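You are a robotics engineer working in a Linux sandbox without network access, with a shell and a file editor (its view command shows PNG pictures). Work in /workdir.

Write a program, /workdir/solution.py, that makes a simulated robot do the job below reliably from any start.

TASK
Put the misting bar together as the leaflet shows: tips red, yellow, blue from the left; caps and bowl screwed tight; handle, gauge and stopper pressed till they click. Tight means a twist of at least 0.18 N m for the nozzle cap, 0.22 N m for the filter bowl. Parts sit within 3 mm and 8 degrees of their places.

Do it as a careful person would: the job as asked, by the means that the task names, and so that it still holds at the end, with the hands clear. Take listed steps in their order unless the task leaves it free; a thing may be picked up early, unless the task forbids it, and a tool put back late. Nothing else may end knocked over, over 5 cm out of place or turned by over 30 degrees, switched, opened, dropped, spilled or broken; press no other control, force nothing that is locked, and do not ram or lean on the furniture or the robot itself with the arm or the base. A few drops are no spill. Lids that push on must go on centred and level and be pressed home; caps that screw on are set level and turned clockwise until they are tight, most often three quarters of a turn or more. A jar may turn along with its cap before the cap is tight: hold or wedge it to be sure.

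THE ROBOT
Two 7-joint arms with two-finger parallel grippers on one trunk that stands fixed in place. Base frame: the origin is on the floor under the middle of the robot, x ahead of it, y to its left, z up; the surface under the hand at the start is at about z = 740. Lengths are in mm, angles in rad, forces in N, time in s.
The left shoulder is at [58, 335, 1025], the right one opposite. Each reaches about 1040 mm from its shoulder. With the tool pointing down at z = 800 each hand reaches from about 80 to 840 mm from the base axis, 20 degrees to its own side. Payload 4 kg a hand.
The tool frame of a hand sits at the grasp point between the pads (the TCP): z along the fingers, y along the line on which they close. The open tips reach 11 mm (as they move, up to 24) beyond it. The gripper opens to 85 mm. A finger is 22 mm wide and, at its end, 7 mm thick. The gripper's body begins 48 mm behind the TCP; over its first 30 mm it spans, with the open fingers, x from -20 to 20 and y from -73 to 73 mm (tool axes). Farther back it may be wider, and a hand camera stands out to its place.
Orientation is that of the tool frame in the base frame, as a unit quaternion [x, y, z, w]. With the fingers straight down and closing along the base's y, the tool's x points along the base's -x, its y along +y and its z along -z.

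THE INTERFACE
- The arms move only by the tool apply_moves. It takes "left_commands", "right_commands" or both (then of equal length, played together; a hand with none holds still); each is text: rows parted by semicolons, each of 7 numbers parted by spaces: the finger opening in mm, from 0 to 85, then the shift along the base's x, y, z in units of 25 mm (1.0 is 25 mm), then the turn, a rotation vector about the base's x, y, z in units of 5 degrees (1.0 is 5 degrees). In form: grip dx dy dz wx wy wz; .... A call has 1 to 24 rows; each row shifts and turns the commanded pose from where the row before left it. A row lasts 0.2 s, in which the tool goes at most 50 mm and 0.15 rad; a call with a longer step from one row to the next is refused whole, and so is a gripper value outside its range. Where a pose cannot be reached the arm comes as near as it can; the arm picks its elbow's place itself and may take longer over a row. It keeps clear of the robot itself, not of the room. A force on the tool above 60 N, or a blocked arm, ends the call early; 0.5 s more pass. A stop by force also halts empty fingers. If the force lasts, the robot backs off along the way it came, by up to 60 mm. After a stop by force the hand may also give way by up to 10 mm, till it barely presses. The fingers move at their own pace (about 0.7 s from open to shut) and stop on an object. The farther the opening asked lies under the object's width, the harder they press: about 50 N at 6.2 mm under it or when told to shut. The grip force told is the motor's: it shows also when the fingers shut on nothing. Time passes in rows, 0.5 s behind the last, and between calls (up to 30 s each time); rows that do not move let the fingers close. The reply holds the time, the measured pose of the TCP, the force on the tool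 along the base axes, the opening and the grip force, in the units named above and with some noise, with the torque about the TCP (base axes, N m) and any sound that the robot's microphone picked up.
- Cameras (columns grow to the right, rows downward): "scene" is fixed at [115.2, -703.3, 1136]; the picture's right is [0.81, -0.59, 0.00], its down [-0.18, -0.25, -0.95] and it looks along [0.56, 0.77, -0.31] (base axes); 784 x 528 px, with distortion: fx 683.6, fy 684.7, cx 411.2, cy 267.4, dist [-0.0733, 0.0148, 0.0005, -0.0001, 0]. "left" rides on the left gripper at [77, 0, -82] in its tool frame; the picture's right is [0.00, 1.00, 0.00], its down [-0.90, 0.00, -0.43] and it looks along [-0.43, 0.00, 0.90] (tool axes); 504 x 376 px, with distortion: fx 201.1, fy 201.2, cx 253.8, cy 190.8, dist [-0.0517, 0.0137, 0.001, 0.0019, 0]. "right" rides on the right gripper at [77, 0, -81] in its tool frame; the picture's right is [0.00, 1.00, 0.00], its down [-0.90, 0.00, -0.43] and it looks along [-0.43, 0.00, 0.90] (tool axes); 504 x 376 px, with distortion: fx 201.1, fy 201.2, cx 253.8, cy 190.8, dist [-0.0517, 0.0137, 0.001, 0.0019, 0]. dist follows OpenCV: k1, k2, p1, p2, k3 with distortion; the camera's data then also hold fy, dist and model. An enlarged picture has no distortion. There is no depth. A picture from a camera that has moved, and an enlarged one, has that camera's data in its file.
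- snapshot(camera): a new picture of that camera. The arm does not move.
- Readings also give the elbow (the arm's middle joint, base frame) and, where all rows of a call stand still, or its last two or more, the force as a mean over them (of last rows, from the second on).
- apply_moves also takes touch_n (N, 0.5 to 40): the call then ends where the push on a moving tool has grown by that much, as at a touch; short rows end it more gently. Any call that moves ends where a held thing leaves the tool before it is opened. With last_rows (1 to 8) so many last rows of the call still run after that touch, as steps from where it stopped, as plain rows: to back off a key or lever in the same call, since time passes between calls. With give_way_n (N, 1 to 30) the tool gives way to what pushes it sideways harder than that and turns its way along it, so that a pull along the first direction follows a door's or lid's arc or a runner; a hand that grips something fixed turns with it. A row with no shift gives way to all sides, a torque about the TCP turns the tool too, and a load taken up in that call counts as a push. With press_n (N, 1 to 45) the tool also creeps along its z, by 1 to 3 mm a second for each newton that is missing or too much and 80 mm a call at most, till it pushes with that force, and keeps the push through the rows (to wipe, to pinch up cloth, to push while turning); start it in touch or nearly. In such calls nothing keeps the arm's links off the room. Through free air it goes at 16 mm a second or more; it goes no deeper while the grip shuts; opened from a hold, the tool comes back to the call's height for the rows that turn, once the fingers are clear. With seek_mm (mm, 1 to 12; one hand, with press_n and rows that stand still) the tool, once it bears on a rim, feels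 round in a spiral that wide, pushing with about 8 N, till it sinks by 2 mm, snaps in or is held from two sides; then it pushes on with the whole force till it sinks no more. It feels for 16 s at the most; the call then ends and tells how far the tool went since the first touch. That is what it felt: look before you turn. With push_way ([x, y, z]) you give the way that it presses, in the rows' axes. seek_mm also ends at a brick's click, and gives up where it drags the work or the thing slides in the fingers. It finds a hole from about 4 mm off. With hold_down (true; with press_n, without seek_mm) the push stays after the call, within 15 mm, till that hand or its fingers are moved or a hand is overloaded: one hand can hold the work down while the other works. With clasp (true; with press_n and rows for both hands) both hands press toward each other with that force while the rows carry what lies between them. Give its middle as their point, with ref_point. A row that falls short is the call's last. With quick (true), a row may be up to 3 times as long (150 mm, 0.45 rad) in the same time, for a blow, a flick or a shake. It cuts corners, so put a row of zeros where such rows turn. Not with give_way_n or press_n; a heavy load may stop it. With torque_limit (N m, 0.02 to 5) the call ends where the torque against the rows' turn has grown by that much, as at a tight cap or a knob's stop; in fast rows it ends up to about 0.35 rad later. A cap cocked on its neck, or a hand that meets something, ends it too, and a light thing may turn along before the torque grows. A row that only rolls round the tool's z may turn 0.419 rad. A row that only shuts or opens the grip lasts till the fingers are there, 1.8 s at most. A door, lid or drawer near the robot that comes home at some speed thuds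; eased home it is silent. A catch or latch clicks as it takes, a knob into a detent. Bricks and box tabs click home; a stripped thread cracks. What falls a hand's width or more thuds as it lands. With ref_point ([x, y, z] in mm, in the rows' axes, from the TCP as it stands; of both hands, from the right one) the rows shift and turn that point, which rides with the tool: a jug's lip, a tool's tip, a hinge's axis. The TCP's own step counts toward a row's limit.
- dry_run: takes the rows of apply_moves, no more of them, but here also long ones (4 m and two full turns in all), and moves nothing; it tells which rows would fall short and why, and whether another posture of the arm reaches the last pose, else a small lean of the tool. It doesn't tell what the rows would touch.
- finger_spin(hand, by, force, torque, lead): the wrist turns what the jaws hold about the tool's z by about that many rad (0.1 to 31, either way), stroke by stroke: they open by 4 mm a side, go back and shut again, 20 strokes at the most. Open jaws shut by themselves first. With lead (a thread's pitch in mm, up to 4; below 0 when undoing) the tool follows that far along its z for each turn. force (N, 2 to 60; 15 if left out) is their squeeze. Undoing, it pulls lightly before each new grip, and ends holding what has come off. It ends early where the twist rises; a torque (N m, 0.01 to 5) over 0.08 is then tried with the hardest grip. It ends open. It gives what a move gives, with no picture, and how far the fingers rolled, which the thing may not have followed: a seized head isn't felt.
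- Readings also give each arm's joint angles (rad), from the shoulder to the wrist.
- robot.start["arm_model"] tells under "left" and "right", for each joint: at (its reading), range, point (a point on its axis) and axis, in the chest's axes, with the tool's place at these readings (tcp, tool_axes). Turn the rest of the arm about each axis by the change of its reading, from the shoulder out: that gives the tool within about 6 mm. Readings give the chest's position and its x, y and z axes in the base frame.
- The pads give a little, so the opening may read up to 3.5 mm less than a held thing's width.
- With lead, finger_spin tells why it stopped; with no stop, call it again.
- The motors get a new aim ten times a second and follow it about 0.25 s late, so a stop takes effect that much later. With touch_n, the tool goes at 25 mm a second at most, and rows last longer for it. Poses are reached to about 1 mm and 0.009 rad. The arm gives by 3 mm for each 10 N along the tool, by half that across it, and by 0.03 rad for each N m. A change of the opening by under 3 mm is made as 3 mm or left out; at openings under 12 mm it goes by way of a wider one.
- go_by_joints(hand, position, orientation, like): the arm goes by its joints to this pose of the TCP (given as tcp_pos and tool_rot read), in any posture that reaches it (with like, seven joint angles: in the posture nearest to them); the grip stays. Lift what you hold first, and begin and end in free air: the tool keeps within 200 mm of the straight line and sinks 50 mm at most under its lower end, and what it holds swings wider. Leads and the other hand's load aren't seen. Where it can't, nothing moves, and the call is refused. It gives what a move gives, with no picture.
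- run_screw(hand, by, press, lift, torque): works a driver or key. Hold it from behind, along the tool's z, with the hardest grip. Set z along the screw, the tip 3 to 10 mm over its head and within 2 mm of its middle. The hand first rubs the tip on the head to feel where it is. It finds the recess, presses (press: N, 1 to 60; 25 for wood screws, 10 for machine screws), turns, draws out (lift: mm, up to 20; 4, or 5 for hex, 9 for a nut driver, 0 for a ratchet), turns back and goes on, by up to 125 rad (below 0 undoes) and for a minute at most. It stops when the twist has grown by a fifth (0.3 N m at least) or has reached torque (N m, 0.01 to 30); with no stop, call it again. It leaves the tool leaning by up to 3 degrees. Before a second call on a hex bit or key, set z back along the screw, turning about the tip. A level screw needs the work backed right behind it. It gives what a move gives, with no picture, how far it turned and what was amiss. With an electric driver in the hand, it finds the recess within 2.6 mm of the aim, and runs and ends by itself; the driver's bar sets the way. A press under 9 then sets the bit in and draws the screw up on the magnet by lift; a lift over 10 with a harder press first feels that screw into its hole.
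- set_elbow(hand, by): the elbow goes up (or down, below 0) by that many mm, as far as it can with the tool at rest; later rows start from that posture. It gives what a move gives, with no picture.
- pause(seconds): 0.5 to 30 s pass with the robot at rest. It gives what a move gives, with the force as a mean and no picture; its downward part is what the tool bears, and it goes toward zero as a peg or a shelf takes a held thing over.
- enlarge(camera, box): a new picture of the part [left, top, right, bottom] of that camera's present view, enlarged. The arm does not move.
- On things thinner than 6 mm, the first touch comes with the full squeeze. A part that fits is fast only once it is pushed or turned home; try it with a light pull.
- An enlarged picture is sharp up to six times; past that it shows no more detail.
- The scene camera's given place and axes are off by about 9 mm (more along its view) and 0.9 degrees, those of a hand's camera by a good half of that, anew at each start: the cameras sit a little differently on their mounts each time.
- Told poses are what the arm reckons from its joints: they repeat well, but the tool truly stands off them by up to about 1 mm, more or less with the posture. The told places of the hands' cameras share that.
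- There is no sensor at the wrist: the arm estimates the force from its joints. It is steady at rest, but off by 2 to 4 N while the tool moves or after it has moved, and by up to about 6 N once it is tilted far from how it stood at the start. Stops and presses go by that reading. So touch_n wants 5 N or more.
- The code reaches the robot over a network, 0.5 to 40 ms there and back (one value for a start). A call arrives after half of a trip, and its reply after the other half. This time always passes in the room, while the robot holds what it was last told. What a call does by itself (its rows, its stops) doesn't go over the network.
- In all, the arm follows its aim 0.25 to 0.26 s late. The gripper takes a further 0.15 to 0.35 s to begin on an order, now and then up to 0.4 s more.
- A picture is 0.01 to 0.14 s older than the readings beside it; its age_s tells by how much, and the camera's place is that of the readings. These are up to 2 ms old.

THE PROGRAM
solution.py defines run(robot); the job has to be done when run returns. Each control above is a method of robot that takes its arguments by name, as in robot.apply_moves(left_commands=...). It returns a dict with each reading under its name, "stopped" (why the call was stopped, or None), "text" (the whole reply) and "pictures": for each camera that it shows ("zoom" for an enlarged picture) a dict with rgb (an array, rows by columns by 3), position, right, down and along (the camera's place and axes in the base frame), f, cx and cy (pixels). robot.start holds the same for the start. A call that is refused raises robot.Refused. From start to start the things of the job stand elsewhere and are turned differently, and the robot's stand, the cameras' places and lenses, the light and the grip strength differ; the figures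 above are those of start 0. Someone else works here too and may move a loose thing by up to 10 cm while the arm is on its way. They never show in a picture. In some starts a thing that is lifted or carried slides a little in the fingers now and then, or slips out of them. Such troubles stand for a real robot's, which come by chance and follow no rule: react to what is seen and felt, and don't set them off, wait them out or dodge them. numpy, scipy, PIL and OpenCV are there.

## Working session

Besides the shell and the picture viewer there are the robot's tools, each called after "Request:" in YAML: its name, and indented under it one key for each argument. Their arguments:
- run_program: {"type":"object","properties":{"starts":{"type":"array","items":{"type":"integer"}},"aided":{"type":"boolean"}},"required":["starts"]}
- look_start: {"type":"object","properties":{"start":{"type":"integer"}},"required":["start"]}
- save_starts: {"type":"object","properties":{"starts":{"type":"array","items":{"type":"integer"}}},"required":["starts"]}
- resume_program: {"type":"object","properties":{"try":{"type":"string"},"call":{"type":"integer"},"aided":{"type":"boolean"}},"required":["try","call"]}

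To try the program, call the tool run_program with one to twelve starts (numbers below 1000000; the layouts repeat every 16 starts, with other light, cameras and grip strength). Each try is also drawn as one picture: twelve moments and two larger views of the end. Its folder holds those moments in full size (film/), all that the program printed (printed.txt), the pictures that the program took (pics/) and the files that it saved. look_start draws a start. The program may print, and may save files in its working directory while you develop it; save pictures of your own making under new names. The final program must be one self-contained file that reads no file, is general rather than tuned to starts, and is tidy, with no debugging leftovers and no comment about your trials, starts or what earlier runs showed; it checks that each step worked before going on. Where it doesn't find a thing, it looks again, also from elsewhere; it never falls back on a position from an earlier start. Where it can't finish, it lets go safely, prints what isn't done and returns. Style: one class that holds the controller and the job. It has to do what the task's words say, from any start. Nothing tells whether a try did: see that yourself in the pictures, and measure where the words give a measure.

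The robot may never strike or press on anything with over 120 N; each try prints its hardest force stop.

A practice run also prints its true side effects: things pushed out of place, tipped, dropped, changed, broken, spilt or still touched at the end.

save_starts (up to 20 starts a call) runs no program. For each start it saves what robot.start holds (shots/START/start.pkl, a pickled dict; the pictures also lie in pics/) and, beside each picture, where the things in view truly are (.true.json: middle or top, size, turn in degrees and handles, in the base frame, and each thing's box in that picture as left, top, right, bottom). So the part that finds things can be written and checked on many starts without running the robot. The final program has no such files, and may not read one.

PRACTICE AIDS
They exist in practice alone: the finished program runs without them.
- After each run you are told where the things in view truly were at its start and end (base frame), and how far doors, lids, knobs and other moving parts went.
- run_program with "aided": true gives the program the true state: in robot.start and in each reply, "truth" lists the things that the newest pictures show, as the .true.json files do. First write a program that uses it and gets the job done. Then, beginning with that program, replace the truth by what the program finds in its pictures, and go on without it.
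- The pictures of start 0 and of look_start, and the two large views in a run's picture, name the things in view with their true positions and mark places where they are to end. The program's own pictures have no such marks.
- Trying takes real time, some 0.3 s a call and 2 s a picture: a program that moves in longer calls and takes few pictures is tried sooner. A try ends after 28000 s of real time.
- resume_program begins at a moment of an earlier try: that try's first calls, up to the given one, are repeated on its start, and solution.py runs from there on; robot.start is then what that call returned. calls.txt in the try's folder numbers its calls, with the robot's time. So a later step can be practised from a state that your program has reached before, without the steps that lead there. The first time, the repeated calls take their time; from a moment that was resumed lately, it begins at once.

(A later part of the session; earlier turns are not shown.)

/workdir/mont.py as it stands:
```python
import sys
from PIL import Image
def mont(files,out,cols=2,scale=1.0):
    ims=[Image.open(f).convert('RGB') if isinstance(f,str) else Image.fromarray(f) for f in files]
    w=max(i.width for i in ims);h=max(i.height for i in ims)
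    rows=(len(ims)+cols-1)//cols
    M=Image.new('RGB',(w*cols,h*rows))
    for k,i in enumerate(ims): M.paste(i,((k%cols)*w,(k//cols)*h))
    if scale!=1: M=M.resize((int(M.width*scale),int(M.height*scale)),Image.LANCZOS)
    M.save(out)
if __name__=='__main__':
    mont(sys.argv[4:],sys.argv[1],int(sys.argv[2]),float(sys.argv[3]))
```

```bash
cd /workdir && cat src/e_planning.py; cat dev/off.py; cat t22.py
```

```text
# ---------------------------------------------------------------- planning

BEARINGS = np.arange(0, 360, 15)
CAMERA = np.array([77.0, 0.0, -81.0])
OPEN_BY, SQUEEZE = 9.0, 4.0


def posture(hand, tool):
    """The arm's reach to the wrist, the wrist's bend and the hand's roll (0 to 360), with the elbow up and out."""
    way = tool.t - 309.5 * tool.R[..., 2] - [58, 335 * SIDES[hand], 1025]
    reach = np.linalg.norm(way, axis=-1, keepdims=True)
    along = np.minimum((421 ** 2 - 314 ** 2 + reach ** 2) / (2 * reach), 420)
    up = unit(UP - way * way[..., 2:] / reach ** 2)
    out = 0.87 * up + 0.5 * SIDES[hand] * np.cross(up, way / reach)
    back = (unit((along / reach - 1) * way + np.sqrt(421 ** 2 - along ** 2) * out)[..., None] * tool.R).sum(-2)
    return reach[..., 0], angle(back, -UP), -SIDES[hand] * heading(back) % 360


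def strain(hand, tool):
    """A cost that grows toward the limits of the arm and is infinite past them."""
    reach, bend, roll = posture(hand, tool)
    across = -SIDES[hand] * (tool.t - 309.5 * tool.R[..., 2])[..., 1]
    slant = angle(tool.R[..., 2], -UP)
    excess = np.stack([(reach - 670) / 60, (360 - reach) / 70, (bend - 92) / 24, (35 - bend) / 36,
                       (np.abs(roll - 180) - 130) / 42, (across - 50) / 400, (slant - 60) / 45]).clip(0)
    return np.where(excess.max(0) > 1, np.inf, 3 * (excess ** 2).sum(0) + (slant / 60) ** 2)


def margins(heights):
    """A height map grown by 1, 3, 6, 10 and 22 mm."""
    maps = [grown(heights, 1)]
    for radius in (2, 3, 4):
        maps.append(grown(maps[-1], radius))
    return maps + [cv2.dilate(maps[-1], np.ones((25, 25), np.uint8))]


def headroom(R, t, points, maps):
    """For each map and pose, the least height of the points over the map."""
    world = points.astype(np.float32) @ np.swapaxes(R, 1, 2).astype(np.float32) + t[:, None].astype(np.float32)
    index = np.ravel_multi_index(cells(world), MAP_SIZE)
    return np.array([(world[..., 2] - heights.take(index)).min(1) for heights in maps])


def crowding(tool, openings, maps, worth):
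    """A cost for each pose that grows as the gripper nears the mapped things; infinite where it would touch."""
    R, t = tool.R.reshape(-1, 3, 3), tool.t.reshape(-1, 3)
    cost = np.where(np.ravel(worth), 0.0, np.inf)
    fingers = finger_points(*openings)
    tests = ((fingers[::23], maps[:1], [0.3], [np.inf]), (BODY_POINTS, maps[3:], [6, 18], [np.inf, 1.0]),
             (fingers, maps[:4], [0.3, 0.6, 0.9, 1.4], [np.inf, 2.5, 1.0, 0.3]))
    for points, levels, needed, costs in tests:
        alive = np.flatnonzero(np.isfinite(cost))
        for first in range(0, len(alive), 200):
            some = alive[first:first + 200]
            cost[some] += np.where(headroom(R[some], t[some], points, levels).T < needed, costs, 0).sum(1)
    return cost.reshape(np.shape(worth))


def pad_places(shape, width, R, line):
    """Places of the tool, turned by R, at which its pads cover the line and nothing else of it meets the shape."""
    tip, depths, places = tip_reach(width), np.arange(-14.0, 22, 0.8), []
    gripper = Record(boxes=np.concatenate([finger_boxes(width + 1.2), BODY_BOXES[:1]]) + [(-1, 1), (0, 0), (-1, 1)],
                     section=None)
    for side in (0, -3.5, 3.5, -6.5, 6.5, -9, 9):
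        t = line.mean(0) - np.c_[side + 0 * depths, 0 * depths, tip - depths] @ R.T
        under = (line - t[:, None]) @ R
        covered = (np.abs(under[..., 0]) < 10.2) & (under[..., 2] < tip - 0.8)
        overlap, past = covered.sum(1), tip - np.where(covered, under[..., 2], tip).min(1)
        costs = 2.5 * (1 - np.minimum(overlap / min(len(line), 16), 1)) + 0.06 * abs(side) + 0.3 * (past < 4.5)
        good = np.flatnonzero((overlap >= 6) & (past > 2.6))
        good = good[~inside(gripper, (shape.few[:400] - t[good, None]) @ R).any(1)]
        if len(good):
            best = good[costs[good].argmin()]
            places += [(R, t[k], costs[k]) for k in {good[0], good[(good < best).sum() // 2], best}]
    return places


@lru_cache(None)
def grasps(name):
    """For each grip of a part: its width, the tool's poses in the part's frame (way, bearing), and their costs."""
    model, flips = KINDS[name], yawed([0, 180]) @ DOWN
    shape, grips = model.shape, []
    for width, low, high, *bearing in model.grips:
        turns = (yawed(sum(bearing)) @ tilted(np.arange(0, 181, 15))[:, None] @ flips).reshape(-1, 3, 3)
        grips.append((width, turns, np.outer(steps(low, high, 1), UP), len(grips)))
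    if model.round and shape.bounds[2, 1] < 60:
        by_its_ends = shape.middle + np.outer(np.linspace(-1, 1, 6), [0, 1, 0])
        grips.append((shape.bounds[2, 1], turn([np.pi / 2, 0, 0]) @ flips, by_its_ends, 2.5))
    result = []
    for width, turns, line, cost in grips:
        ways = [place for R in turns for place in pad_places(shape, width, R, line)]
        R, t, costs = (np.array(column)[:, None] for column in zip(*ways))
        allowed = np.where(model.round | (BEARINGS % 180 == 0), cost, np.inf)
        result.append((width, compose(pose(yawed(BEARINGS), np.zeros(3)), pose(R, t)), costs + allowed))
    return result


def poor_sight(tool):
    """A cost where the camera would see what the hand holds from too low."""
    return 3 * (np.maximum(angle(tool.R @ CAMERA, UP) - 50, 0) / 30) ** 2


def pose_costs(tool, openings, maps, extra):
    """For each hand, the cost of each of these poses of the tool."""
    strains = {hand: strain(hand, tool) + extra for hand in HANDS}
    near = crowding(tool, openings, maps, np.isfinite(np.minimum(*strains.values())))
    return {hand: cost + near for hand, cost in strains.items()}


def transfers(part, targets, symmetry, maps):
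    """Ways to take a part to one of the targets, cheapest first."""
    ways = []
    turns = np.where((BEARINGS[:, None] - BEARINGS) % symmetry == 0, 0, np.inf)
    for width, holds, costs in grasps(part.name):
        take = compose(part, holds)
        askew = np.abs(take.R[..., 2, 1])
        taking = pose_costs(take, [width + OPEN_BY], maps, np.where(askew > 0.45, np.inf, costs + 3 * askew))
        usable = np.isfinite(np.minimum(*taking.values())).any(1, keepdims=True)
        for target in targets:
            put = compose(target, holds)
            sound = usable & (np.abs(put.R[..., 2, 1]) < 0.1)
            putting = pose_costs(put, [width + OPEN_BY, width], maps,
                                 np.where(sound, poor_sight(put) + target.cost, np.inf))
            for hand in HANDS:
                roll = np.abs(posture(hand, take)[2][:, :, None] - posture(hand, put)[2][:, None]) / 300
                total = taking[hand][:, :, None] + putting[hand][:, None] + turns + roll
                ends, total = total.argmin(2), total.min(2)
                for way, start in zip(*np.unravel_index(np.argsort(total, None)[:150], total.shape)):
                    if np.isfinite(total[way, start]):
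                        ways.append(Record(cost=total[way, start], hand=hand, width=width, target=target,
                                           take=pose(take.R[way, start], take.t[way, start]),
                                           put=pose(put.R[way, ends[way, start]], put.t[way, ends[way, start]])))
    return sorted(ways, key=lambda way: way.cost)


def between(a, b, count):
    """Poses in equal steps from a, which is left out, to b."""
    share = np.arange(1, count + 1)[:, None] / count
    return pose(turn(share * twist(b.R @ a.R.T)) @ a.R, a.t + share * (b.t - a.t))


def swing_and_yaw(R):
    swing = unit(np.cross(-UP, R[:, 2])) * np.radians(angle(-UP, R[:, 2]))
    return swing, heading(turn(-swing) @ -R[:, 0])


def route(hand, start, goal, roll, points, heights, other_way=False):
    """Poses from start to goal: up, across with the points clear of the map, and down.

    The hand turns the way that keeps its roll within range, or else the other way round.
    """
    (swing, yaw), (last_swing, last_yaw) = swing_and_yaw(start.R), swing_and_yaw(goal.R)

    def crossing(spin, level, count):
        share = np.linspace(0, 1, count + 1)
        ends = np.maximum([start.t, goal.t], [-np.inf, -np.inf, level])
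        return pose(turn(swing + np.outer(share, last_swing - swing)) @ yawed(yaw + share * spin) @ DOWN,
                    ends[0] + np.outer(share, ends[1] - ends[0]))

    spin = wrapped(last_yaw - yaw)
    rolls = np.unwrap(np.r_[roll, posture(hand, crossing(spin, 900, 24))[2]], period=360)
    spin += 360 * SIDES[hand] * np.floor(rolls[-1] / 360)
    if other_way:
        spin -= 360 * np.sign(spin)
    for level in (0, 840, 870, 900, 940, 980, 1030, 1080, 1130):
        path = crossing(spin, level, 60)
        if headroom(path.R, path.t, points, [heights]).min() > 14:
            break
    path = crossing(spin, level, int(abs(spin) / 60 + np.linalg.norm(last_swing - swing) + 1))
    return [pose(R, t) for R, t in zip(path.R, path.t)] + [goal]


def row(opening, a, b):
    """The row of a move that takes the tool from pose a to pose b."""
    numbers = np.r_[opening, (b.t - a.t) / 25, np.degrees(twist(b.R @ a.R.T)) / 5]
    return " ".join(f"{number:.4f}" for number in numbers)


def short_steps(start, path, stride):
    """The path cut into steps that a row can take."""
    poses = [start]
    for goal in path:
        spin = twist(goal.R @ poses[-1].R.T)
        length = np.linalg.norm(goal.t - poses[-1].t)
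        fine = between(poses[-1], goal, int(np.ceil(max(length / stride, np.linalg.norm(spin) / 0.145, 0.1))))
        if length > 0.05 or np.linalg.norm(spin) > 0.001:
            poses += [pose(R, t) for R, t in zip(fine.R, fine.t)]
    return poses


def vantages(point, distance):
    """Poses of the tool from which its camera sees a point well clear of the fingers."""
    swings = [np.zeros(3)] + [np.radians(slant) * yawed(way)[:, 0]
                              for slant in (18, 36, 54) for way in range(0, 360, 30)]
    R = (turn(swings)[:, None] @ yawed(BEARINGS[::2]) @ DOWN).reshape(-1, 3, 3)
    rays = np.array([CAMERA + reach * unit([-0.36, 0, 1]) for reach in (distance, 1.4 * distance)])
    return pose(np.concatenate([R, R]), np.concatenate([point - R @ ray for ray in rays]))


def free_spot(heights):
    """A place on the open table that both hands reach well."""
    room = cv2.distanceTransform((heights < TABLE + 1).astype(np.uint8), cv2.DIST_L2, 3)
    spots = np.c_[lattice(np.arange(400.0, 640, 10), np.arange(-300.0, 301, 10)), np.full(24 * 61, TABLE)]
    return spots[(np.minimum(room[cells(spots)], 85) - np.linalg.norm(spots[:, :2] - [500, 0], axis=1) / 7).argmax()]


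def seat_of(bar, name, place):
    seat = make(name, KINDS[name].shape, bar.R, station(bar, place).t + KINDS[name].seat * UP)
    seat.cost = 0.0
    return seat


def lay_bys(name, heights):
    """Poses in which a part can be put down on the open table, for a better hold afterwards."""
    spot, rests = free_spot(heights), KINDS[name].rests
    options = [(0, yaw, 0.0) for yaw in (0, 90)]
    options += [(tilt, yaw, 1.5 + abs(yaw - 180) / 90) for tilt in rests if 45 < tilt < 135
                for yaw in (180, 135, 225, 90, 270)]
    return [Record(**vars(resting(name, yawed(yaw) @ tilted(tilt), spot, TABLE + 0.5)), cost=cost)
            for tilt, yaw, cost in options]


STEPS = ([("strainer", f"nozzle {k}") for k in (1, 2, 3)]
         + [("red tip", "nozzle 1"), ("yellow tip", "nozzle 2"), ("blue tip", "nozzle 3")]
         + [("cap", f"nozzle {k}") for k in (1, 2, 3)]
         + [("ring", "filter"), ("cartridge", "filter"), ("bowl", "filter")]
         + [("handle", "valve"), ("gauge", "gauge"), ("stopper", "drain")])


import sys,pickle,glob,time
sys.path.insert(0,'/workdir')
from mont import mont
import numpy as np, cv2
np.set_printoptions(precision=2,suppress=True,linewidth=170)
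exec(''.join(open(f).read() for f in sorted(glob.glob('/workdir/src/*.py'))))
def oldviews(run,ids=None,M=None):
    ps=[pickle.load(open(f,'rb')) for f in sorted(glob.glob(f'/workdir/runs/{run}/p*.pkl'))]
    G={h:white_balance([p for p in ps if p['cam']==h and p['f']<300][1]['rgb']) for h in HANDS}; vs=[]; T={}
    for i,p in enumerate(ps):
        for t in p.get('truth') or []: T[t['name'],tuple(t['centre'])]=t
        if p['cam']=='scene' or ids is not None and i not in ids: continue
        v=read_picture(p,G[p['cam']]); v.hand=p['cam']; v.rgb=p['rgb']; v.tool=Record(R=p['R'],t=p['tcp']); v.blockers=np.concatenate([finger_boxes(85),BODY_BOXES[:1]])+[-2,2]; v.n=i
        if M: remount(v,M[v.hand])
        vs.append(v)
    return vs,list(T.values())
def picture(v): 
    s=v.soft.astype(np.float32)/4000; return (s*s-10).clip(0,255).astype(np.uint8)
def draw(v,things,scale=1,heights=None,col=(0,255,0),gain=1,label=False):
    im=cv2.resize(cv2.convertScaleAbs(picture(v),alpha=gain),None,fx=scale,fy=scale,interpolation=cv2.INTER_CUBIC)
    for t in things:
        X=placed(t,outline(t.shape,(v.eye-t.t)@t.R,400)[:,:3]); X=X[visible(v,X,heights)]
        for u in (project(v,X)+.5)*scale-.5: cv2.circle(im,(int(u[0]*16),int(u[1]*16)),9,col,-1,cv2.LINE_AA,4)
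        if label and len(X): u=project(v,X).max(0)*scale; cv2.putText(im,'%s %.2f'%(t.name[:6],t.score),(int(u[0])-20,int(u[1])+10),0,.4,(255,0,255))
    return im
def crop(v,things,c,mm=70,px=280,**kw):
    s=px/mm/pixels_per_mm(v,c); im=draw(v,things,s,**kw); u=(project(v,c)*s).astype(int); return np.pad(im,((px,px),(px,px),(0,0)))[u[1]+px//2:u[1]+px*3//2,u[0]+px//2:u[0]+px*3//2]
SURVEYS=['008_start%d'%s for s in range(113,117)]+['009_start%d'%s for s in range(117,123)]
M0={'right':np.r_[5.47,.57,-4.5,np.radians([.43,.24,-1.06])],'left':np.r_[.45,1.43,0,np.radians([.21,.46,-.5])]}
TN={'strainer':'nozzle strainer','cap':'nozzle cap','ring':'sealing ring','cartridge':'filter cartridge','bowl':'filter bowl','handle':'valve handle','stopper':'drain stopper','gauge':'pressure gauge'}
def tname(n): return TN.get(n,n.replace(' tip',' spray tip'))
def compare(parts,T):
    out=[]
    for p in parts:
        c=[t for t in T if t['name']==tname(p.name)]
        if not c: out.append('%s?%.2f'%(p.name,p.score)); continue
        t=min(c,key=lambda t:np.linalg.norm(t['centre']-middle(p))); e=middle(p)-t['centre']; da=angle(p.R[:,2],UP)-t['tilt']
        bad=np.linalg.norm(e)>7 or abs(da)>10
        out.append(('!!%s %.2f e%s tilt %.0f/%.0f'%(p.name,p.score,e.round(),angle(p.R[:,2],UP),t['tilt'])) if bad else '%s %.2f'%(p.name[:4],p.score))
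    for n,k in KINDS.items():
        m=k.count-sum(p.name==n for p in parts)
        if m: out.append('!!MISSING %s'%n)
    return ', '.join(out)
def world(run):
    bar,M=pickle.load(open('v/cal.pkl','rb'))[run]; vs,T=oldviews(run,None,M)
    th=[make(n,SURROUNDINGS[n][0],R,t) for n,R,t in pickle.load(open('v/sur.pkl','rb'))[run]]
    return bar,vs,T,th,height_map(bar,th)
exec(open('dev/off.py').read())
import os
for n in KINDS:
    t0=time.time(); g=grasps(n); print(n,[h.t.shape for w,h,c in g],'%.1f'%(time.time()-t0),end='; ')
print()
P=pickle.load(open('v/parts.pkl','rb')) if os.path.exists('v/parts.pkl') else {}
for run in SURVEYS:
    bar,vs,T,th,H=world(run)
    if run not in P: P[run]=[(p.name,p.R,p.t) for p in find_parts([v for v in vs if v.f>300],[],H)]; pickle.dump(P,open('v/parts.pkl','wb'))
    loose=[make(n,KINDS[n].shape,R,t) for n,R,t in P[run]]; fitted=[]; out=[]; t0=time.time()
    for n,pl in STEPS:
        p=[q for q in loose if q.name==n][0]; loose=[q for q in loose if q is not p]; seat=seat_of(bar,n,pl)
        if n!='ring':
            HH=stamp(H.copy(),loose+fitted); maps=margins(HH); W=transfers(p,[seat],KINDS[n].symmetry,maps); tag=''
            if not W or W[0].cost>9: tag='STAGE(%s)'%('%.0f'%W[0].cost if W else '-'); W=transfers(p,lay_bys(n,HH),KINDS[n].symmetry,maps)
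            out.append('%s%s %s %.1f %.0f/%.0f'%(tag,n[:4],W[0].hand[0],W[0].cost,angle(W[0].take.R[:,2],-UP),angle(W[0].put.R[:,2],-UP)) if W else '!!'+n)
        fitted.append(seat)
    print(run[-3:],'%.0fs'%(time.time()-t0),', '.join(out))
```

```bash
cd /workdir && cat dev/lib0.py; ls dev; ls runs; cat t1.py; cat t17.py
```

```text
import time, pickle, os, sys
import numpy as np
import cv2
from PIL import Image
from scipy.spatial.transform import Rotation as Rot
DOWN=np.diag([-1.,1.,-1.])
def rz(d): return Rot.from_euler('z',d,degrees=True).as_matrix()
def ry(d): return Rot.from_euler('y',d,degrees=True).as_matrix()
def rx(d): return Rot.from_euler('x',d,degrees=True).as_matrix()
class Dev:
    def __init__(s,robot):
        s.r=robot; s.st=dict(robot.start); s.grip={'left':s.st.get('left_opening',85),'right':s.st.get('right_opening',85)}; s.n=0; s.log=[]
        s.grip={k:min(85,v) for k,v in s.grip.items()}
    def call(s,name,**kw):
        t=time.time()
        r=getattr(s.r,name)(**kw)
        s.st.update({k:v for k,v in r.items() if k not in('pictures',)})
        s.last=r
        s.dt=time.time()-t
        return r
    def pos(s,h): return np.array(s.st[h+'_tcp_pos'])
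    def rot(s,h): return Rot.from_quat(s.st[h+'_tool_rot']).as_matrix()
    def rows(s,h,p,R,g,step=45,ang=0.14):
        d=np.array(p,float)-s.pos(h); w=Rot.from_matrix(R@s.rot(h).T).as_rotvec()
        n=int(max(1,np.ceil(np.linalg.norm(d)/step),np.ceil(np.linalg.norm(w)/ang)))
        row='%.2f %.4f %.4f %.4f %.4f %.4f %.4f'%(g,*(d/n/25),*(np.degrees(w)/n/5))
        return [row]*n
    def move(s,h,p,R=None,g=None,step=45,ang=.14,**kw):
        if R is None: R=s.rot(h)
        if g is not None: s.grip[h]=g
        rows=s.rows(h,p,R,s.grip[h],step,ang)
        while rows:
            r=s.call('apply_moves',**{h+'_commands':';'.join(rows[:24])},**kw); rows=rows[24:]
            if r['stopped']: break
        e=s.pos(h)-p; ew=np.degrees(Rot.from_matrix(s.rot(h)@R.T).as_rotvec())
        print('move',h,np.round(p,1),'err',np.round(e,1),np.round(ew,2),'F',s.st[h+'_contact_force'],'stopped',r['stopped'],'t',s.st['time'],'real %.1f'%s.dt,list(r['pictures']))
        return r
    def zoom(s,cam,box,tag=''):
        r=s.call('enlarge',camera=cam,box=[int(b) for b in box]); p=r['pictures']['zoom']; s.keep(p,cam,tag); return p
    def snap(s,cam,tag=''):
        r=s.call('snapshot',camera=cam); p=r['pictures'][cam]; s.keep(p,cam,tag); return p
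    def keep(s,p,cam,tag):
        q=dict(p); q['cam']=cam; q['tag']=tag; q['truth']=s.last.get('truth')
        if cam!='scene': q['tcp']=s.pos(cam); q['R']=s.rot(cam); q['joints']=s.st[cam+'_joint angles']
        pickle.dump(q,open('p%03d.pkl'%s.n,'wb')); Image.fromarray(p['rgb']).save('p%03d.png'%s.n); print('pic',s.n,cam,tag,p['rgb'].shape,'f',p['f'],'real %.1f'%s.dt); s.n+=1
def project(p,X):
    d=np.atleast_2d(X)-p['position']
    x=d@p['right'];y=d@p['down'];z=d@p['along']
    u=x/z;v=y/z
    if 'dist' in p:
        k1,k2,p1,p2,k3=p['dist'];r2=u*u+v*v;k=1+k1*r2+k2*r2*r2+k3*r2**3
        u,v=u*k+2*p1*u*v+p2*(r2+2*u*u),v*k+p1*(r2+2*v*v)+2*p2*u*v
    return np.stack([p['cx']+p['f']*u,p['cy']+p.get('fy',p['f'])*v],-1)
CAM_T=np.array([77.5,0.5,-81.5]); CAM_R=np.array([[0,1,0],[-.9025,0,-.4306],[-.4306,0,.9025]]).T
def nomcam(d,h):
    R=d.rot(h); C=R@CAM_R
    return dict(position=d.pos(h)+R@CAM_T,right=C[:,0],down=C[:,1],along=C[:,2],f=201.1,cx=253.8,cy=190.8,dist=[-0.0517,0.0137,0.001,0.0019,0])
def zoomat(d,h,X,size,tag=''):
    c=nomcam(d,h); uv=project(c,np.array(X,float))[0]; z=(np.array(X)-c['position'])@c['along']
    hh=max(63,size*201/z); w=hh*504/376
    l=np.clip(uv[0]-w/2,0,504-w); t=np.clip(uv[1]-hh/2,0,376-hh)
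    return d.zoom(h,[l,t,l+w,t+hh],tag)
def lookat(d,h,X,R,dist,off=0,**kw):
    v=CAM_R@np.array([0,np.sin(np.radians(off)),np.cos(np.radians(off))])
    return d.move(h,np.array(X)-R@(CAM_T+v*dist),R,**kw)
def tipz(o): return 11+np.sqrt(57.5**2-(o/2-5.5)**2)-44
def show(d,h,tag=''):
    s=d.st; print('   ',tag,'t',s['time'],'pos',s[h+'_tcp_pos'],'F',s[h+'_contact_force'],'T',s[h+'_ft_torque'],'open',s[h+'_opening'],s[h+'_grip_force'],'| stop:',d.last['stopped'],'|',[l for l in d.last['text'].split('\n') if not l.startswith(('left_','right_','chest','time'))],'real %.1f'%d.dt)
def cmd(d,h,rows,tag='',**kw):
    d.grip[h]=rows[-1][0]
    r=d.call('apply_moves',**{h+'_commands':';'.join('%.2f %.4f %.4f %.4f %.4f %.4f %.4f'%(q[0],*(np.array(q[1:4])/25),*(np.array((list(q[4:])+[0,0,0])[:3])/5)) for q in rows)},**kw); show(d,h,tag); return r
def truth(d,name,near):
    c=[t for t in d.last.get('truth',[]) if name in t['name']]
    c.sort(key=lambda t:np.linalg.norm(np.array(t['centre'])-near))
    print('    truth',{k:v for k,v in c[0].items() if k not in('box','size')} if c else None)
core.py
e1.py
e2.py
e3.py
e4.py
e5.py
e6.py
e7.py
e8.py
e9.py
lib0.py
off.py
vis0.py
002_start0
003_start0
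005_start0
006_start0
007_start0
007_start16
007_start32
007_start48
008_start113
008_start114
008_start115
008_start116
008_start128
008_start144
008_start16
008_start32
008_start48
008_start64
008_start80
008_start96
009_start117
009_start118
009_start119
009_start120
009_start121
009_start122
009_start16
009_start32
009_start48
009_start64
009_start80
009_start96
010_start160
010_start176
010_start192
010_start208
010_start224
010_start240
011_start256
011_start272
011_start288
011_start304
011_start320
011_start336
012_start352
012_start368
012_start384
012_start400
012_start416
012_start432
import pickle,json,glob
import sys
for s in map(int,sys.argv[1:]):
    th={}
    for c in ['scene','left','right']:
        d=json.load(open(f'shots/{s}/pics/000_{c}.true.json'))
        for t in d['things']:
            th[(t['name'],tuple(t['centre']))]=t
    st=pickle.load(open(f'shots/{s}/start.pkl','rb'))
    print('START',s,st['left_tcp_pos'],st['right_tcp_pos'],st['pictures']['scene']['position'],st['pictures']['scene']['along'], st['chest position'])
    for k in sorted(th):
        t=th[k]
        print('   %-18s'%t['name'],[int(v) for v in t['centre']],int(t['yaw']),t['tilt'],[int(v) for v in t['foot_top_z']], {a:b for a,b in t.items() if a not in('name','centre','yaw','tilt','foot_top_z','size','box')} or '')
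exec(open('dev/off.py').read())
ims=[];out={}
for run in SURVEYS:
    vs,T=oldviews(run); tiles=[v for v in vs if v.f>300]
    t0=time.time(); bar=find_bar(tiles); t1=time.time()
    if bar is None: print(run,'no bar'); continue
    for names,reach in ((('drain','gauge','filter'),16),(STATIONS,3)):
        marks=port_marks(tiles,bar,names,reach); bar,M=calibrate(marks,bar)
        for v in vs: remount(v,M[v.hand])
        e=np.array([np.linalg.norm(project(v,placed(bar,p))-u)/pixels_per_mm(v,placed(bar,p)) for v,p,u in marks])
        print(run,'%.1f %.1f'%(t1-t0,time.time()-t1),bar.t,'%.1f'%(heading(bar.R[:,1])-90),len(marks),'err',np.percentile(e,[50,90,100]),M['left'][:3],np.degrees(M['left'][3:]),M['right'][:3],np.degrees(M['right'][3:]))
    out[run]=(bar,M)
pickle.dump(out,open('v/cal.pkl','wb'))
```

View /workdir/start0/pics/000_scene.png

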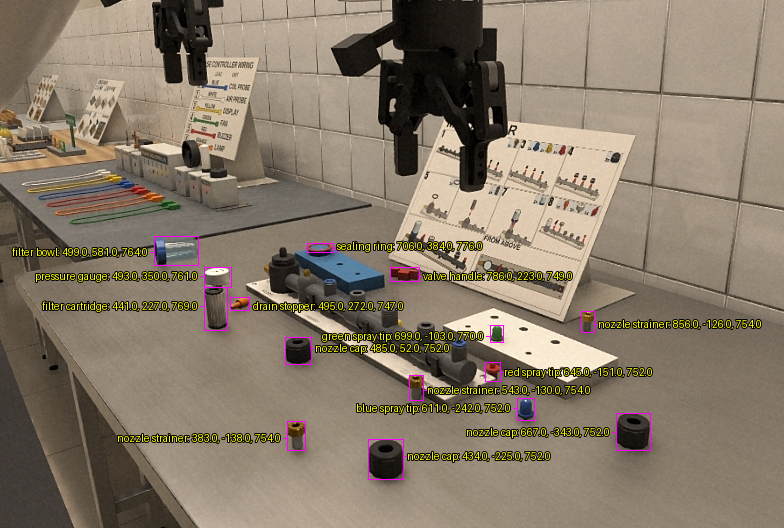

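```bash
cd /workdir && for f in e4 e5 e9; do echo "#### $f"; cat dev/$f.py; done; head -c 1500 runs/012_start352/calls.txt
```

```text
#### e4
def unit(v): v=np.array(v,float); return v/np.linalg.norm(v)
def toolR(z,x):
    z=unit(z); x=np.array(x,float); x=unit(x-z*(x@z)); return np.stack([x,np.cross(z,x),z],1)
def still(d,h,tag='rest',n=2,**kw): return cmd(d,h,[(d.grip[h],0,0,0)]*n,tag,**kw)
def top_pick(d,h,xy,top,depth,w,sq,R=DOWN,carry=900):
    z=top-depth+tipz(w)
    d.move(h,[*xy,max(z+60,carry)],R,w+14); d.move(h,[*xy,z+30],R); d.move(h,[*xy,z],R,step=15); cmd(d,h,[(w-sq,0,0,0)],'close'); zoomat(d,h,[*xy,top-depth/2],70,'closed')
    d.move(h,[*xy,carry],R); return z
def lower(d,h,mm,step=4,touch=6):
    n=int(mm/step)
    while n>0:
        r=cmd(d,h,[(d.grip[h],0,0,-step)]*min(n,24),'down',touch_n=touch); n-=24
        if r['stopped']: break
    still(d,h)
def release(d,h,g): cmd(d,h,[(g,0,0,0)],'open'); cmd(d,h,[(g,0,0,20)]*3,'up')
N3=np.array([593.4,-84.7]);FI=np.array([582.4,280.8]);GA=np.array([586.8,138.8]);VA=np.array([584.8,205.9]);DR=np.array([595.2,-145.0])
def screw(d,h,name,near,strip):
    g=d.grip[h]
    for i in range(8):
        r=cmd(d,h,[(g,0,0,0,0,0,-15)]*12,'roll',press_n=4,torque_limit=0.12); zoomat(d,h,near,70); truth(d,name,near)
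        if r['stopped']: break
        if i%2==1 or h=='left':
            n=24 if h=='right' else 12
            cmd(d,h,[(g+14,0,0,0)],'open'); cmd(d,h,[(g+14,0,0,0,0,0,15)]*n,'back'); cmd(d,h,[(g,0,0,0)],'shut')
    still(d,h)
    for i in range(10): cmd(d,h,[(g,0,0,0,0,0,-3),(g,0,0,0),(g,0,0,0)],'fine')
    zoomat(d,h,near,70); truth(d,name,near)
    for i in range(strip): cmd(d,h,[(0,0,0,0,0,0,-6),(0,0,0,0),(0,0,0,0)],'hard')
    zoomat(d,h,near,70); truth(d,name,near)
def exp0(d):
    h='right'
    z=top_pick(d,h,(383,-138),768,9,17,3); d.move(h,[*N3,900]); d.move(h,[*N3,z+48+24]); lower(d,h,40); release(d,h,35)
    z=top_pick(d,h,(611,-242),764,11,13,3); d.move(h,[*N3,900]); d.move(h,[*N3,z+70+12]); lower(d,h,40); release(d,h,35)
    z=top_pick(d,h,(434,-225),765,16,33,4,rz(30)@DOWN); d.move(h,[*N3,900]); d.move(h,[*N3,z+64+34]); lower(d,h,60); zoomat(d,h,[*N3,820],70); truth(d,'cap',[*N3,820])
    screw(d,h,'cap',[*N3,820],10); release(d,h,50); zoomat(d,h,[*N3,820],70); truth(d,'cap',[*N3,820])
def push(d,h,name,near):
    for f in (10,20,30,45):
        r=still(d,h,'press %d'%f,6,press_n=f); zoomat(d,h,near,70); truth(d,name,near)
def exp16(d):
    h='left'
    z=top_pick(d,h,(706,384),778,5,48.8,3); d.move(h,[*FI,900]); d.move(h,[*FI,z+55]); zoomat(d,h,[*FI,820],80); truth(d,'ring',[*FI,820]); print('seat at',z+21.7); lower(d,h,40,2); zoomat(d,h,[*FI,805],80); truth(d,'ring',[*FI,820]); release(d,h,60);zoomat(d,h,[*FI,805],80); truth(d,'ring',[*FI,820])
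    z=top_pick(d,h,(441,227),798,16,27.4,3,carry=920); d.move(h,[*FI,920]); d.move(h,[*FI,z+92]); zoomat(d,h,[*FI,835],80); print('seat at',z+68); lower(d,h,40); truth(d,'cartr',[*FI,820]); still(d,h,'press',6,press_n=12); release(d,h,45); zoomat(d,h,[*FI,835],100); truth(d,'cartr',[*FI,820])
    z=top_pick(d,h,(493,350),782,15,42,6.5,carry=950); d.move(h,[*GA,950],rz(-13)@DOWN); d.move(h,[*GA,z+72]); zoomat(d,h,[*GA,820],80); print('foot at ring top at',z+64.3); lower(d,h,40); push(d,h,'gauge',[*GA,820]); release(d,h,60); zoomat(d,h,[*GA,820],80); truth(d,'gauge',[*GA,820])
    z=top_pick(d,h,(785.3,223.1),755,11,15.6,6.5,rz(-147.5+90)@DOWN,carry=860); d.move(h,[700,205,900]); d.move(h,[*VA,900],rz(1.8)@DOWN); d.move(h,[*VA,z+72]); zoomat(d,h,[*VA,810],80); print('foot at stem top at',z+63.5); lower(d,h,40,2); push(d,h,'handle',[*VA,810]); release(d,h,30); zoomat(d,h,[*VA,820],80); truth(d,'handle',[*VA,820])
def tilt_pick(d,h,P,a,theta,w,sq,clear=1.5,cam=1,carry=920):
    a=unit([a[0],a[1],0]); t=np.radians(theta); z=np.array([0,0,-1])*np.cos(t)-a*np.sin(t); R=toolR(z,-a*cam)
    reach=min(14,(P[2]-740-clear-11*np.sin(t))/np.cos(t)); T=np.array(P)+z*(reach-tipz(w)); print('reach',reach)
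    d.move(h,[*(T-z*50)[:2],carry],R,w+12); d.move(h,T-z*50); zoomat(d,h,P,80); d.move(h,T,step=10,touch_n=8); cmd(d,h,[(w-sq,0,0,0)],'close'); zoomat(d,h,P,80)
    d.move(h,[*T[:2],carry]); return T,R
def exp32(d):
    h='left'; foot=np.array([461,587,765.]); a=np.array([np.cos(np.radians(-10)),np.sin(np.radians(-10)),0]); P=foot+a*45
    d.move(h,[*P[:2],900],rz(-10)@DOWN,62); d.move(h,[*P[:2],764-10+tipz(46)],step=25); cmd(d,h,[(42,0,0,0)],'close'); z=d.pos(h)[2]; d.move(h,[*P[:2],830]); zoomat(d,h,[*P[:2],820],120); truth(d,'bowl',P)
    d.move(h,[480,500,830],rz(150)@DOWN); d.move(h,[480,500,z+8]); lower(d,h,16,2); release(d,h,62); d.move(h,[480,500,900],rz(-30)@DOWN); zoomat(d,h,[480,500,760],120); truth(d,'bowl',P)
    t=[t for t in d.last['truth'] if 'bowl' in t['name']][0]; c=np.array(t['centre'],float); c[2]=764; a=rz(t['yaw']-90)[:,0]; print(a)
    P=c+a*18; foot=c-a*38+[0,0,.7]; a=unit(P-foot)
    T,R=tilt_pick(d,h,P,a,45,46,4,carry=900); zoomat(d,h,d.pos(h),120); truth(d,'bowl',P)
    W=Rot.from_rotvec(unit(np.cross(a,[0,0,1]))*np.arccos(a[2])).as_matrix(); R2=W@R; off=W@(T-foot)
    d.move(h,[480,480,960],R2); d.move(h,np.r_[FI,880]+off,R2); zoomat(d,h,[*FI,850],140); truth(d,'bowl',P); d.move(h,np.r_[FI,830]+off,R2); print('off',off); lower(d,h,40); zoomat(d,h,[*FI,830],140); truth(d,'bowl',P)
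    cmd(d,h,[(62,0,0,0)],'open'); d.move(h,d.pos(h)-R2[:,2]*40+[0,0,30]); d.move(h,[*FI,940],rz(150)@DOWN); zoomat(d,h,[*FI,840],140); truth(d,'bowl',P)
    d.move(h,[*FI,880-22+tipz(46)],step=20); cmd(d,h,[(42,0,0,0)],'close'); screw(d,h,'bowl',[*FI,840],10); release(d,h,62)
def exp48(d):
    h='left'; foot=np.array([479.5,268,747.4]); a=rz(15)[:,0]
    d.snap(h); P=foot+a*24
    T,R=tilt_pick(d,h,P,a,45,14.8,6.5,carry=850); zoomat(d,h,d.pos(h),60); truth(d,'stopper',P)
    W=rz(-70)@Rot.from_rotvec(unit(np.cross(a,[0,0,1]))*np.arccos(a[2])).as_matrix(); R2=W@R; off=W@(T-foot)
    d.move('right',[400,-450,1050])
    d.move(h,[480,100,950],R2); d.move(h,np.r_[DR,880]+off,R2); d.move(h,np.r_[DR,812]+off,R2); zoomat(d,h,[*DR,815],60); truth(d,'stopper',P); print('off',off); lower(d,h,40,2)
    for f in (10,20,30,45):
        r=still(d,h,'press %d'%f,6,press_n=f,push_way=[0,0,-1]); zoomat(d,h,[*DR,815],60); truth(d,'stopper',P)
    cmd(d,h,[(30,0,0,0)],'open'); d.move(h,d.pos(h)-R2[:,2]*30+[0,0,20]); zoomat(d,h,[*DR,815],60); truth(d,'stopper',P)
    for i in range(3):
        t=time.time(); r=robot_.dry_run(left_commands='30 %d 0 0 0 0 0'%(i*4)); print(time.time()-t,r['text'])
def run(robot):
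    global robot_; robot_=robot
    t=time.time(); print('begin',time.ctime())
    globals()['exp'+os.getcwd().split('start')[-1]](Dev(robot)); print('end',time.ctime())
#### e5
def unit(v): v=np.array(v,float); return v/np.linalg.norm(v)
def toolR(z,x):
    z=unit(z); x=np.array(x,float); x=unit(x-z*(x@z)); return np.stack([x,np.cross(z,x),z],1)
def both(d,P,R):
    r={h:d.rows(h,[P[0],P[1]*s,P[2]],R,85) for h,s in (('left',1),('right',-1))}; n=max(map(len,r.values()))
    for h in r: r[h]+=['85 0 0 0 0 0 0']*(n-len(r[h]))
    d.call('apply_moves',left_commands=';'.join(r['left']),right_commands=';'.join(r['right'])); print(d.pos('left'),d.pos('right'),d.st['left_joint angles'],d.st['right_joint angles'])
def survey(d):
    for P,R in (((450,400,1080),DOWN),((500,130,1080),DOWN),((700,280,1060),ry(-15)@DOWN)):
        both(d,P,R)
        for h in ('left','right'):
            d.snap(h,'wide')
            for y in (0,105):
                for x in (0,152,304): d.zoom(h,[x,y,x+200,y+149],'tile')
def still(d,h,tag='rest',n=2,**kw): return cmd(d,h,[(d.grip[h],0,0,0)]*n,tag,**kw)
def where(d,h,name,xy):
    d.snap(h); c=[t for t in d.last['truth'] if name in t['name']]; c.sort(key=lambda t:np.hypot(*(np.array(t['centre'][:2])-xy))); return c[0]
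def top_pick(d,h,name,xy,top,depth,w,g,R=DOWN,carry=900,lift=45):
    z=top-depth+tipz(w)
    d.move(h,[*xy,max(z+60,carry)],R,w+14); d.move(h,[*xy,z+30],R); t=where(d,h,name,xy); print(t)
    if np.hypot(*(np.array(t['centre'][:2])-xy))>3: xy=t['centre'][:2]; d.move(h,[*xy,z+30],R)
    d.move(h,[*xy,z],R,step=15); cmd(d,h,[(g,0,0,0)],'close'); zoomat(d,h,[*xy,top-depth/2],70,'closed')
    d.move(h,[*xy,z+20],R,step=lift); show(d,h); d.move(h,[*xy,carry],R); return z
def lower(d,h,mm,step=4,touch=6):
    n=int(mm/step)
    while n>0:
        r=cmd(d,h,[(d.grip[h],0,0,-step)]*min(n,24),'down',touch_n=touch); n-=24
        if r['stopped']: break
def release(d,h,g): cmd(d,h,[(g,0,0,0)],'open'); cmd(d,h,[(g,0,0,20)]*3,'up')
N3=np.array([593.4,-84.7]);FI=np.array([582.4,280.8]);GA=np.array([586.8,138.8]);VA=np.array([584.8,205.9]);DR=np.array([595.2,-145.0])
def screw(d,h,name,near,w,g,strip,lim=.35):
    for i in range(5):
        cmd(d,h,[(g,0,0,0)],'shut')
        r=cmd(d,h,[(g,0,0,0,0,0,-12)]*24,'roll',press_n=4,torque_limit=lim); zoomat(d,h,near,70); truth(d,name,near)
        if r['stopped']: break
        cmd(d,h,[(w+14,0,0,0)],'open'); cmd(d,h,[(w+14,0,0,0,0,0,18)]*16,'back')
    still(d,h); y=[]
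    cmd(d,h,[(w+14,0,0,0)],'open'); cmd(d,h,[(w+14,0,0,0,0,0,10)]*int((i*0+9)),'back'); still(d,h); zoomat(d,h,near,70); truth(d,name,near); cmd(d,h,[(g,0,0,0)],'shut')
    for i in range(6): cmd(d,h,[(g,0,0,0,0,0,-4),(g,0,0,0),(g,0,0,0)],'fine'); zoomat(d,h,near,70); truth(d,name,near)
    for i in range(strip): cmd(d,h,[(0,0,0,0,0,0,-6),(0,0,0,0),(0,0,0,0)],'hard'); zoomat(d,h,near,70); truth(d,name,near)
def capx(d):
    h='right'
    z=top_pick(d,h,'strainer',(383,-138),768,9,17,14); d.move(h,[*N3,900],DOWN); d.move(h,[*N3,z+48+24],DOWN); lower(d,h,40); release(d,h,35)
    z=top_pick(d,h,'blue',(611,-242),764,11,13,9); d.move(h,[*N3,900],DOWN); d.move(h,[*N3,z+70+12],DOWN); lower(d,h,40); release(d,h,35)
    z=top_pick(d,h,'cap',(434,-225),765,16,33,28,rz(10)@DOWN); d.move(h,[*N3,900],rz(10)@DOWN); d.move(h,[*N3,z+64+34],rz(10)@DOWN); lower(d,h,60); zoomat(d,h,[*N3,820],70); truth(d,'cap',[*N3,820])
    screw(d,h,'cap',[*N3,820],33,28,10); release(d,h,50); zoomat(d,h,[*N3,820],70); truth(d,'cap',[*N3,820])
def push(d,h,name,near,fs=(15,25,35,45)):
    for f in fs:
        r=still(d,h,'press %d'%f,5,press_n=f,push_way=[0,0,-1]); zoomat(d,h,near,70); truth(d,name,near)
def tilt_pick(d,h,P,a,theta,w,g,clear=1.5,cam=1,carry=920):
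    a=unit([a[0],a[1],0]); t=np.radians(theta); z=np.array([0,0,-1])*np.cos(t)-a*np.sin(t); R=toolR(z,-a*cam)
    reach=min(14,(P[2]-740-clear-11*np.sin(t))/np.cos(t)); T=np.array(P)+z*(reach-tipz(w)); print('reach',reach)
    d.move(h,[*T[:2],carry],R,w+12); d.move(h,T+[0,0,40],R); zoomat(d,h,P,80); d.move(h,T,R,step=5,touch_n=8); cmd(d,h,[(g,0,0,0)],'close'); zoomat(d,h,P,80)
    d.move(h,[*T[:2],carry],R); return T,R
def ringx(d,g=44):
    h='left'; R=rz(20)@DOWN
    z=top_pick(d,h,'ring',(706,384),778,6,48.8,g,R,lift=4); d.move(h,[*FI,900],R); d.move(h,[*FI,z+55],R); zoomat(d,h,[*FI,820],80); truth(d,'ring',[*FI,820]); print('seat at',z+21.7); lower(d,h,40,2); zoomat(d,h,[*FI,805],80); truth(d,'ring',[*FI,820]); release(d,h,60);zoomat(d,h,[*FI,805],80); truth(d,'ring',[*FI,820])
def bowlx(d):
    h='left'; ringx(d); R=rz(20)@DOWN
    z=top_pick(d,h,'cartr',(441,227),798,16,27.4,23,R,carry=920); d.move(h,[*FI,920],R); d.move(h,[*FI,z+92],R); lower(d,h,40); release(d,h,45)
    foot=np.array([461,587,765.]); a=rz(-10)[:,0]; P=foot+a*40
    d.move(h,[500,500,930],rz(90)@DOWN,62); d.move(h,[*P[:2],900],rz(170)@DOWN); d.move(h,[*P[:2],764-12+tipz(46)],rz(170)@DOWN,step=25); cmd(d,h,[(41,0,0,0)],'close'); z=d.pos(h)[2]; d.move(h,[*P[:2],800],rz(170)@DOWN)
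    d.move(h,[540,530,800],rz(20)@DOWN,ang=.1); zoomat(d,h,d.pos(h),120); truth(d,'bowl',P); d.move(h,[540,530,z+8],rz(20)@DOWN); lower(d,h,16,2); release(d,h,62); d.move(h,[540,530,900],rz(110)@DOWN)
    t=where(d,h,'bowl',[540,530]); print(t); c=np.array(t['centre'],float); c[2]=764; a=rz(t['yaw']-90)[:,0]; print(a)
    P=c+a*22; foot=c-a*38+[0,0,.7]; a=unit(P-foot); d.move(h,[540,530,900],rz(t['yaw']-90)@DOWN)
    T,R=tilt_pick(d,h,P,a,50,46,41,carry=900); zoomat(d,h,d.pos(h),120); truth(d,'bowl',P)
    W=Rot.from_rotvec(unit(np.cross(a,[0,0,1]))*np.arccos(a[2])).as_matrix(); R2=W@R; off=W@(T-foot)
    d.move(h,[540,500,990],R2); R2=rz(-90)@R2; off=rz(-90)@off; d.move(h,np.r_[FI,890]+off,R2); zoomat(d,h,[*FI,870],140); truth(d,'bowl',P); d.move(h,np.r_[FI,830]+off,R2,step=15); print('off',off); lower(d,h,40); zoomat(d,h,[*FI,830],140); truth(d,'bowl',P)
    cmd(d,h,[(62,0,0,0)],'open'); d.move(h,d.pos(h)+[0,0,70],R2); d.move(h,[*FI,940],rz(110)@DOWN); d.move(h,[*FI,940],rz(210)@DOWN); d.move(h,[*FI,940],rz(290)@DOWN); zoomat(d,h,[*FI,840],140); truth(d,'bowl',P)
    d.move(h,[*FI,878-22+tipz(46)],step=20); screw(d,h,'bowl',[*FI,840],46,41,10); release(d,h,62)
def clickx(d):
    h='left'; R=rz(20)@DOWN
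    z=top_pick(d,h,'gauge',(493,350),782,15,42,0,R,carry=950); d.move(h,[*GA,950],rz(7)@DOWN); d.move(h,[*GA,z+72],rz(7)@DOWN); lower(d,h,40); push(d,h,'gauge',[*GA,820],(15,22,28,34)); release(d,h,60); cmd(d,h,[(0,0,0,0)]); lower(d,h,80); push(d,h,'gauge',[*GA,820],(35,45)); cmd(d,h,[(30,0,0,40)]*2)
    foot=np.array([479.5,268,747.4]); a=rz(15)[:,0]; P=foot+a*24; R=rz(15)@DOWN
    z=top_pick(d,h,'stopper',P[:2],755,13,15,10,R,carry=830); d.move(h,[480,350,830],rz(105)@DOWN);  d.move(h,[470,400,830],rz(195)@DOWN); d.move(h,[470,400,z+8],rz(195)@DOWN); lower(d,h,16,2); release(d,h,35)
    t=where(d,h,'stopper',[470,400]); print(t); c=np.array(t['centre'],float); c[2]=747.4; a=rz(t['yaw']+176)[:,0]; P=c+a*7; foot=c-a*16
    T,R=tilt_pick(d,h,P,a,50,14.8,0,carry=870); zoomat(d,h,d.pos(h),60); truth(d,'stopper',P)
    W=Rot.from_rotvec(unit(np.cross(a,[0,0,1]))*np.arccos(a[2])).as_matrix(); R2=W@R; off=W@(T-foot)
    d.move('right',[400,-500,1050]); d.move(h,[480,100,950],R2); R2=rz(-90)@R2; off=rz(-90)@off; d.move(h,[500,0,950],R2); R2=rz(-70)@R2; off=rz(-70)@off
    d.move(h,np.r_[DR,880]+off,R2); d.move(h,np.r_[DR,812]+off,R2); zoomat(d,h,[*DR,815],60); truth(d,'stopper',P); print('off',off); lower(d,h,40,2); push(d,h,'stopper',[*DR,815],(10,))
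    release(d,h,30); d.move(h,[450,200,1000],rz(20)@DOWN); h='right'; d.move(h,[*DR,880],DOWN,0); lower(d,h,80); push(d,h,'stopper',[*DR,815],(15,22,30,38,45)); cmd(d,h,[(30,0,0,40)]*2)
def handlex(d):
    h='left'; R=rz(-147.5+90+180)@DOWN
    d.move(h,[600,220,950],rz(60)@DOWN); z=top_pick(d,h,'handle',(785.3,223.1),755,11,15.6,0,R,carry=830); d.move(h,[700,205,900],R); R=rz(181.8)@DOWN; d.move(h,[*VA,900],R); d.move(h,[*VA,z+72],R); zoomat(d,h,[*VA,810],80); print('foot at stem top at',z+63.5); lower(d,h,40,2); push(d,h,'handle',[*VA,810],(10,16,22,28,34)); release(d,h,30); zoomat(d,h,[*VA,820],80); truth(d,'handle',[*VA,820])
    d.move(h,[*VA,860],rz(91.8)@DOWN,0); lower(d,h,40); push(d,h,'handle',[*VA,810],(35,45)); cmd(d,h,[(30,0,0,40)]*2)
def run(robot):
    print('begin',time.ctime()); s=int(os.getcwd().split('start')[-1])
    {16:capx,32:capx,48:bowlx,64:bowlx,80:clickx,96:clickx,128:handlex,144:lambda d:(ringx(d,0),handlex(d))}.get(s,survey)(Dev(robot)); print('end',time.ctime())
#### e9
def brief(t): return '%d,%d y%d t%d f%d'%(*t['centre'][:2],t['yaw'],t['tilt'],t['foot_top_z'][0])
def see(d,tag,X=None):
    h='left'; X=d.pos(h)-[0,0,15] if X is None else X; a='%.1f/%.1f z%.1f F%s'%(d.st[h+'_opening'],d.st[h+'_grip_force'],d.pos(h)[2],d.st[h+'_contact_force'])
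    uv=project(d.r.start['pictures']['scene'],np.array(X,float))[0]+d.off; d.zoom('scene',[uv[0]-50,uv[1]-36,uv[0]+50,uv[1]+32])
    zoomat(d,h,X,80); t=[t for t in d.last['truth'] if 'ring' in t['name']]
    print('RES',d.n-2,tag,a,brief(t[0]) if t else None)

def tr(d): return [t for t in d.last['truth'] if 'ring' in t['name']][0]
def go(d,h,p,R,g=None,step=45,**kw): d.move(h,p,R,g,step=step,**kw); d.move(h,p,R,g) if not d.last['stopped'] else None
def run(robot):
    sys.stdout=open('log.txt','w',buffering=1); s=int(os.getcwd().split('start')[-1]); d=Dev(robot); k=s//16-22; h='left'; d.off=0
    r0,r1,rho,ptilt,tipz_,shift=[(22,22,0,0,827,0),(21,25,22,0,815,0),(22.5,22.5,35,0,811,0),(20,26,0,25,820,1),(21.5,24,22,22,820,1),(22,25,0,12,827,.5)][k]
    R=rz(87)@DOWN; c=np.array([706.7,384,776]); u=np.array([-1.,0,0]); d.move('right',[400,-450,1100]); d.move(h,[*c[:2],880],R,0)
    go(d,h,c+u*(r0+7)+[0,0,5+24.4],R); see(d,'over',c); d.move(h,c+u*(r0+7)+[0,0,2+24.4],R,step=1.5); d.move(h,c+u*(r1+7)+[0,0,-5+24.4],R,step=1,touch_n=6); see(d,'pressed',c); d.move(h,d.pos(h)+u*3+[0,0,40],R); see(d,'up',c)
    t=tr(d); c=np.array(t['centre'])+[.7,0,0]; tl=t['tilt']; e=ry(-tl)@[1,0,0]
    G=ry(-tl+rho)@R; wall=c+e*20.3; T=wall+G[:,2]*(4-tipz(7))
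    go(d,h,T-G[:,2]*15,G,17); d.move(h,T,G,step=3); go(d,h,T,G); see(d,'at',c); cmd(d,h,[(0,0,0,0)]); see(d,'shut',c); d.move(h,T+[0,0,15],G,step=5); see(d,'lift',c); d.move(h,[*T[:2],890],G); d.call('pause',seconds=8); see(d,'held')
    G=ry(-ptilt+rho)@R; e=ry(-ptilt)@[1,0,0]; wall=np.array([583.1-shift,280.8,0])+e*20.3; wall[2]=tipz_+4; T=wall+G[:,2]*(4-tipz(7)); X=[583,281,810]
    d.move(h,[*T[:2],890],G); go(d,h,T+[0,0,10],G); d.move(h,T,G,step=2,touch_n=6); see(d,'over',X); cmd(d,h,[(13,0,0,0)]); see(d,'open',X); d.move(h,d.pos(h)+[0,0,50],G); see(d,'away',X)
    for yaw in (87,177):
        R=rz(yaw)@DOWN; go(d,h,[583.1,280.8,840],R,43); d.move(h,[583.1,280.8,799+tipz(43)],R,step=2,touch_n=6); see(d,'push',X); d.move(h,[583.1,280.8,860],R); see(d,'after',X)
1 3.2 s apply_moves
2 5.9 s apply_moves
3 7.0 s apply_moves
4 7.8 s apply_moves
5 7.8 s enlarge
6 8.1 s enlarge
7 9.1 s apply_moves
8 11.4 s apply_moves
9 11.4 s enlarge
10 11.7 s enlarge
11 12.5 s apply_moves
12 12.5 s enlarge
13 12.8 s enlarge
14 14.1 s apply_moves
15 14.8 s apply_moves
16 16.5 s apply_moves
17 17.2 s apply_moves
18 17.9 s apply_moves
19 17.9 s enlarge
20 18.2 s enlarge
21 19.9 s apply_moves
22 19.9 s enlarge
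23 20.1 s enlarge
24 21.1 s apply_moves
25 21.1 s enlarge
26 21.4 s enlarge
27 23.1 s apply_moves
28 31.6 s pause
29 31.6 s enlarge
30 31.9 s enlarge
31 33.4 s apply_moves
32 34.8 s apply_moves
33 35.5 s apply_moves
34 37.2 s apply_moves
35 37.2 s enlarge
36 37.5 s enlarge
37 38.7 s apply_moves
38 38.7 s enlarge
39 39.0 s enlarge
40 40.0 s apply_moves
41 40.0 s enlarge
42 40.3 s enlarge
43 41.4 s apply_moves
44 42.0 s apply_moves
45 44.4 s apply_moves
46 44.4 s enlarge
47 44.6 s enlarge
48 46.2 s apply_moves
49 46.2 s enlarge
50 46.5 s enlarge
51 49.5 s apply_moves
52 50.2 s apply_moves
53 53.5 s apply_moves
54 53.5 s enlarge
55 53.8 s enlarge
56 54.6 s apply_moves
57 54.6 s enlarge
58 54.9 s enlarge
```

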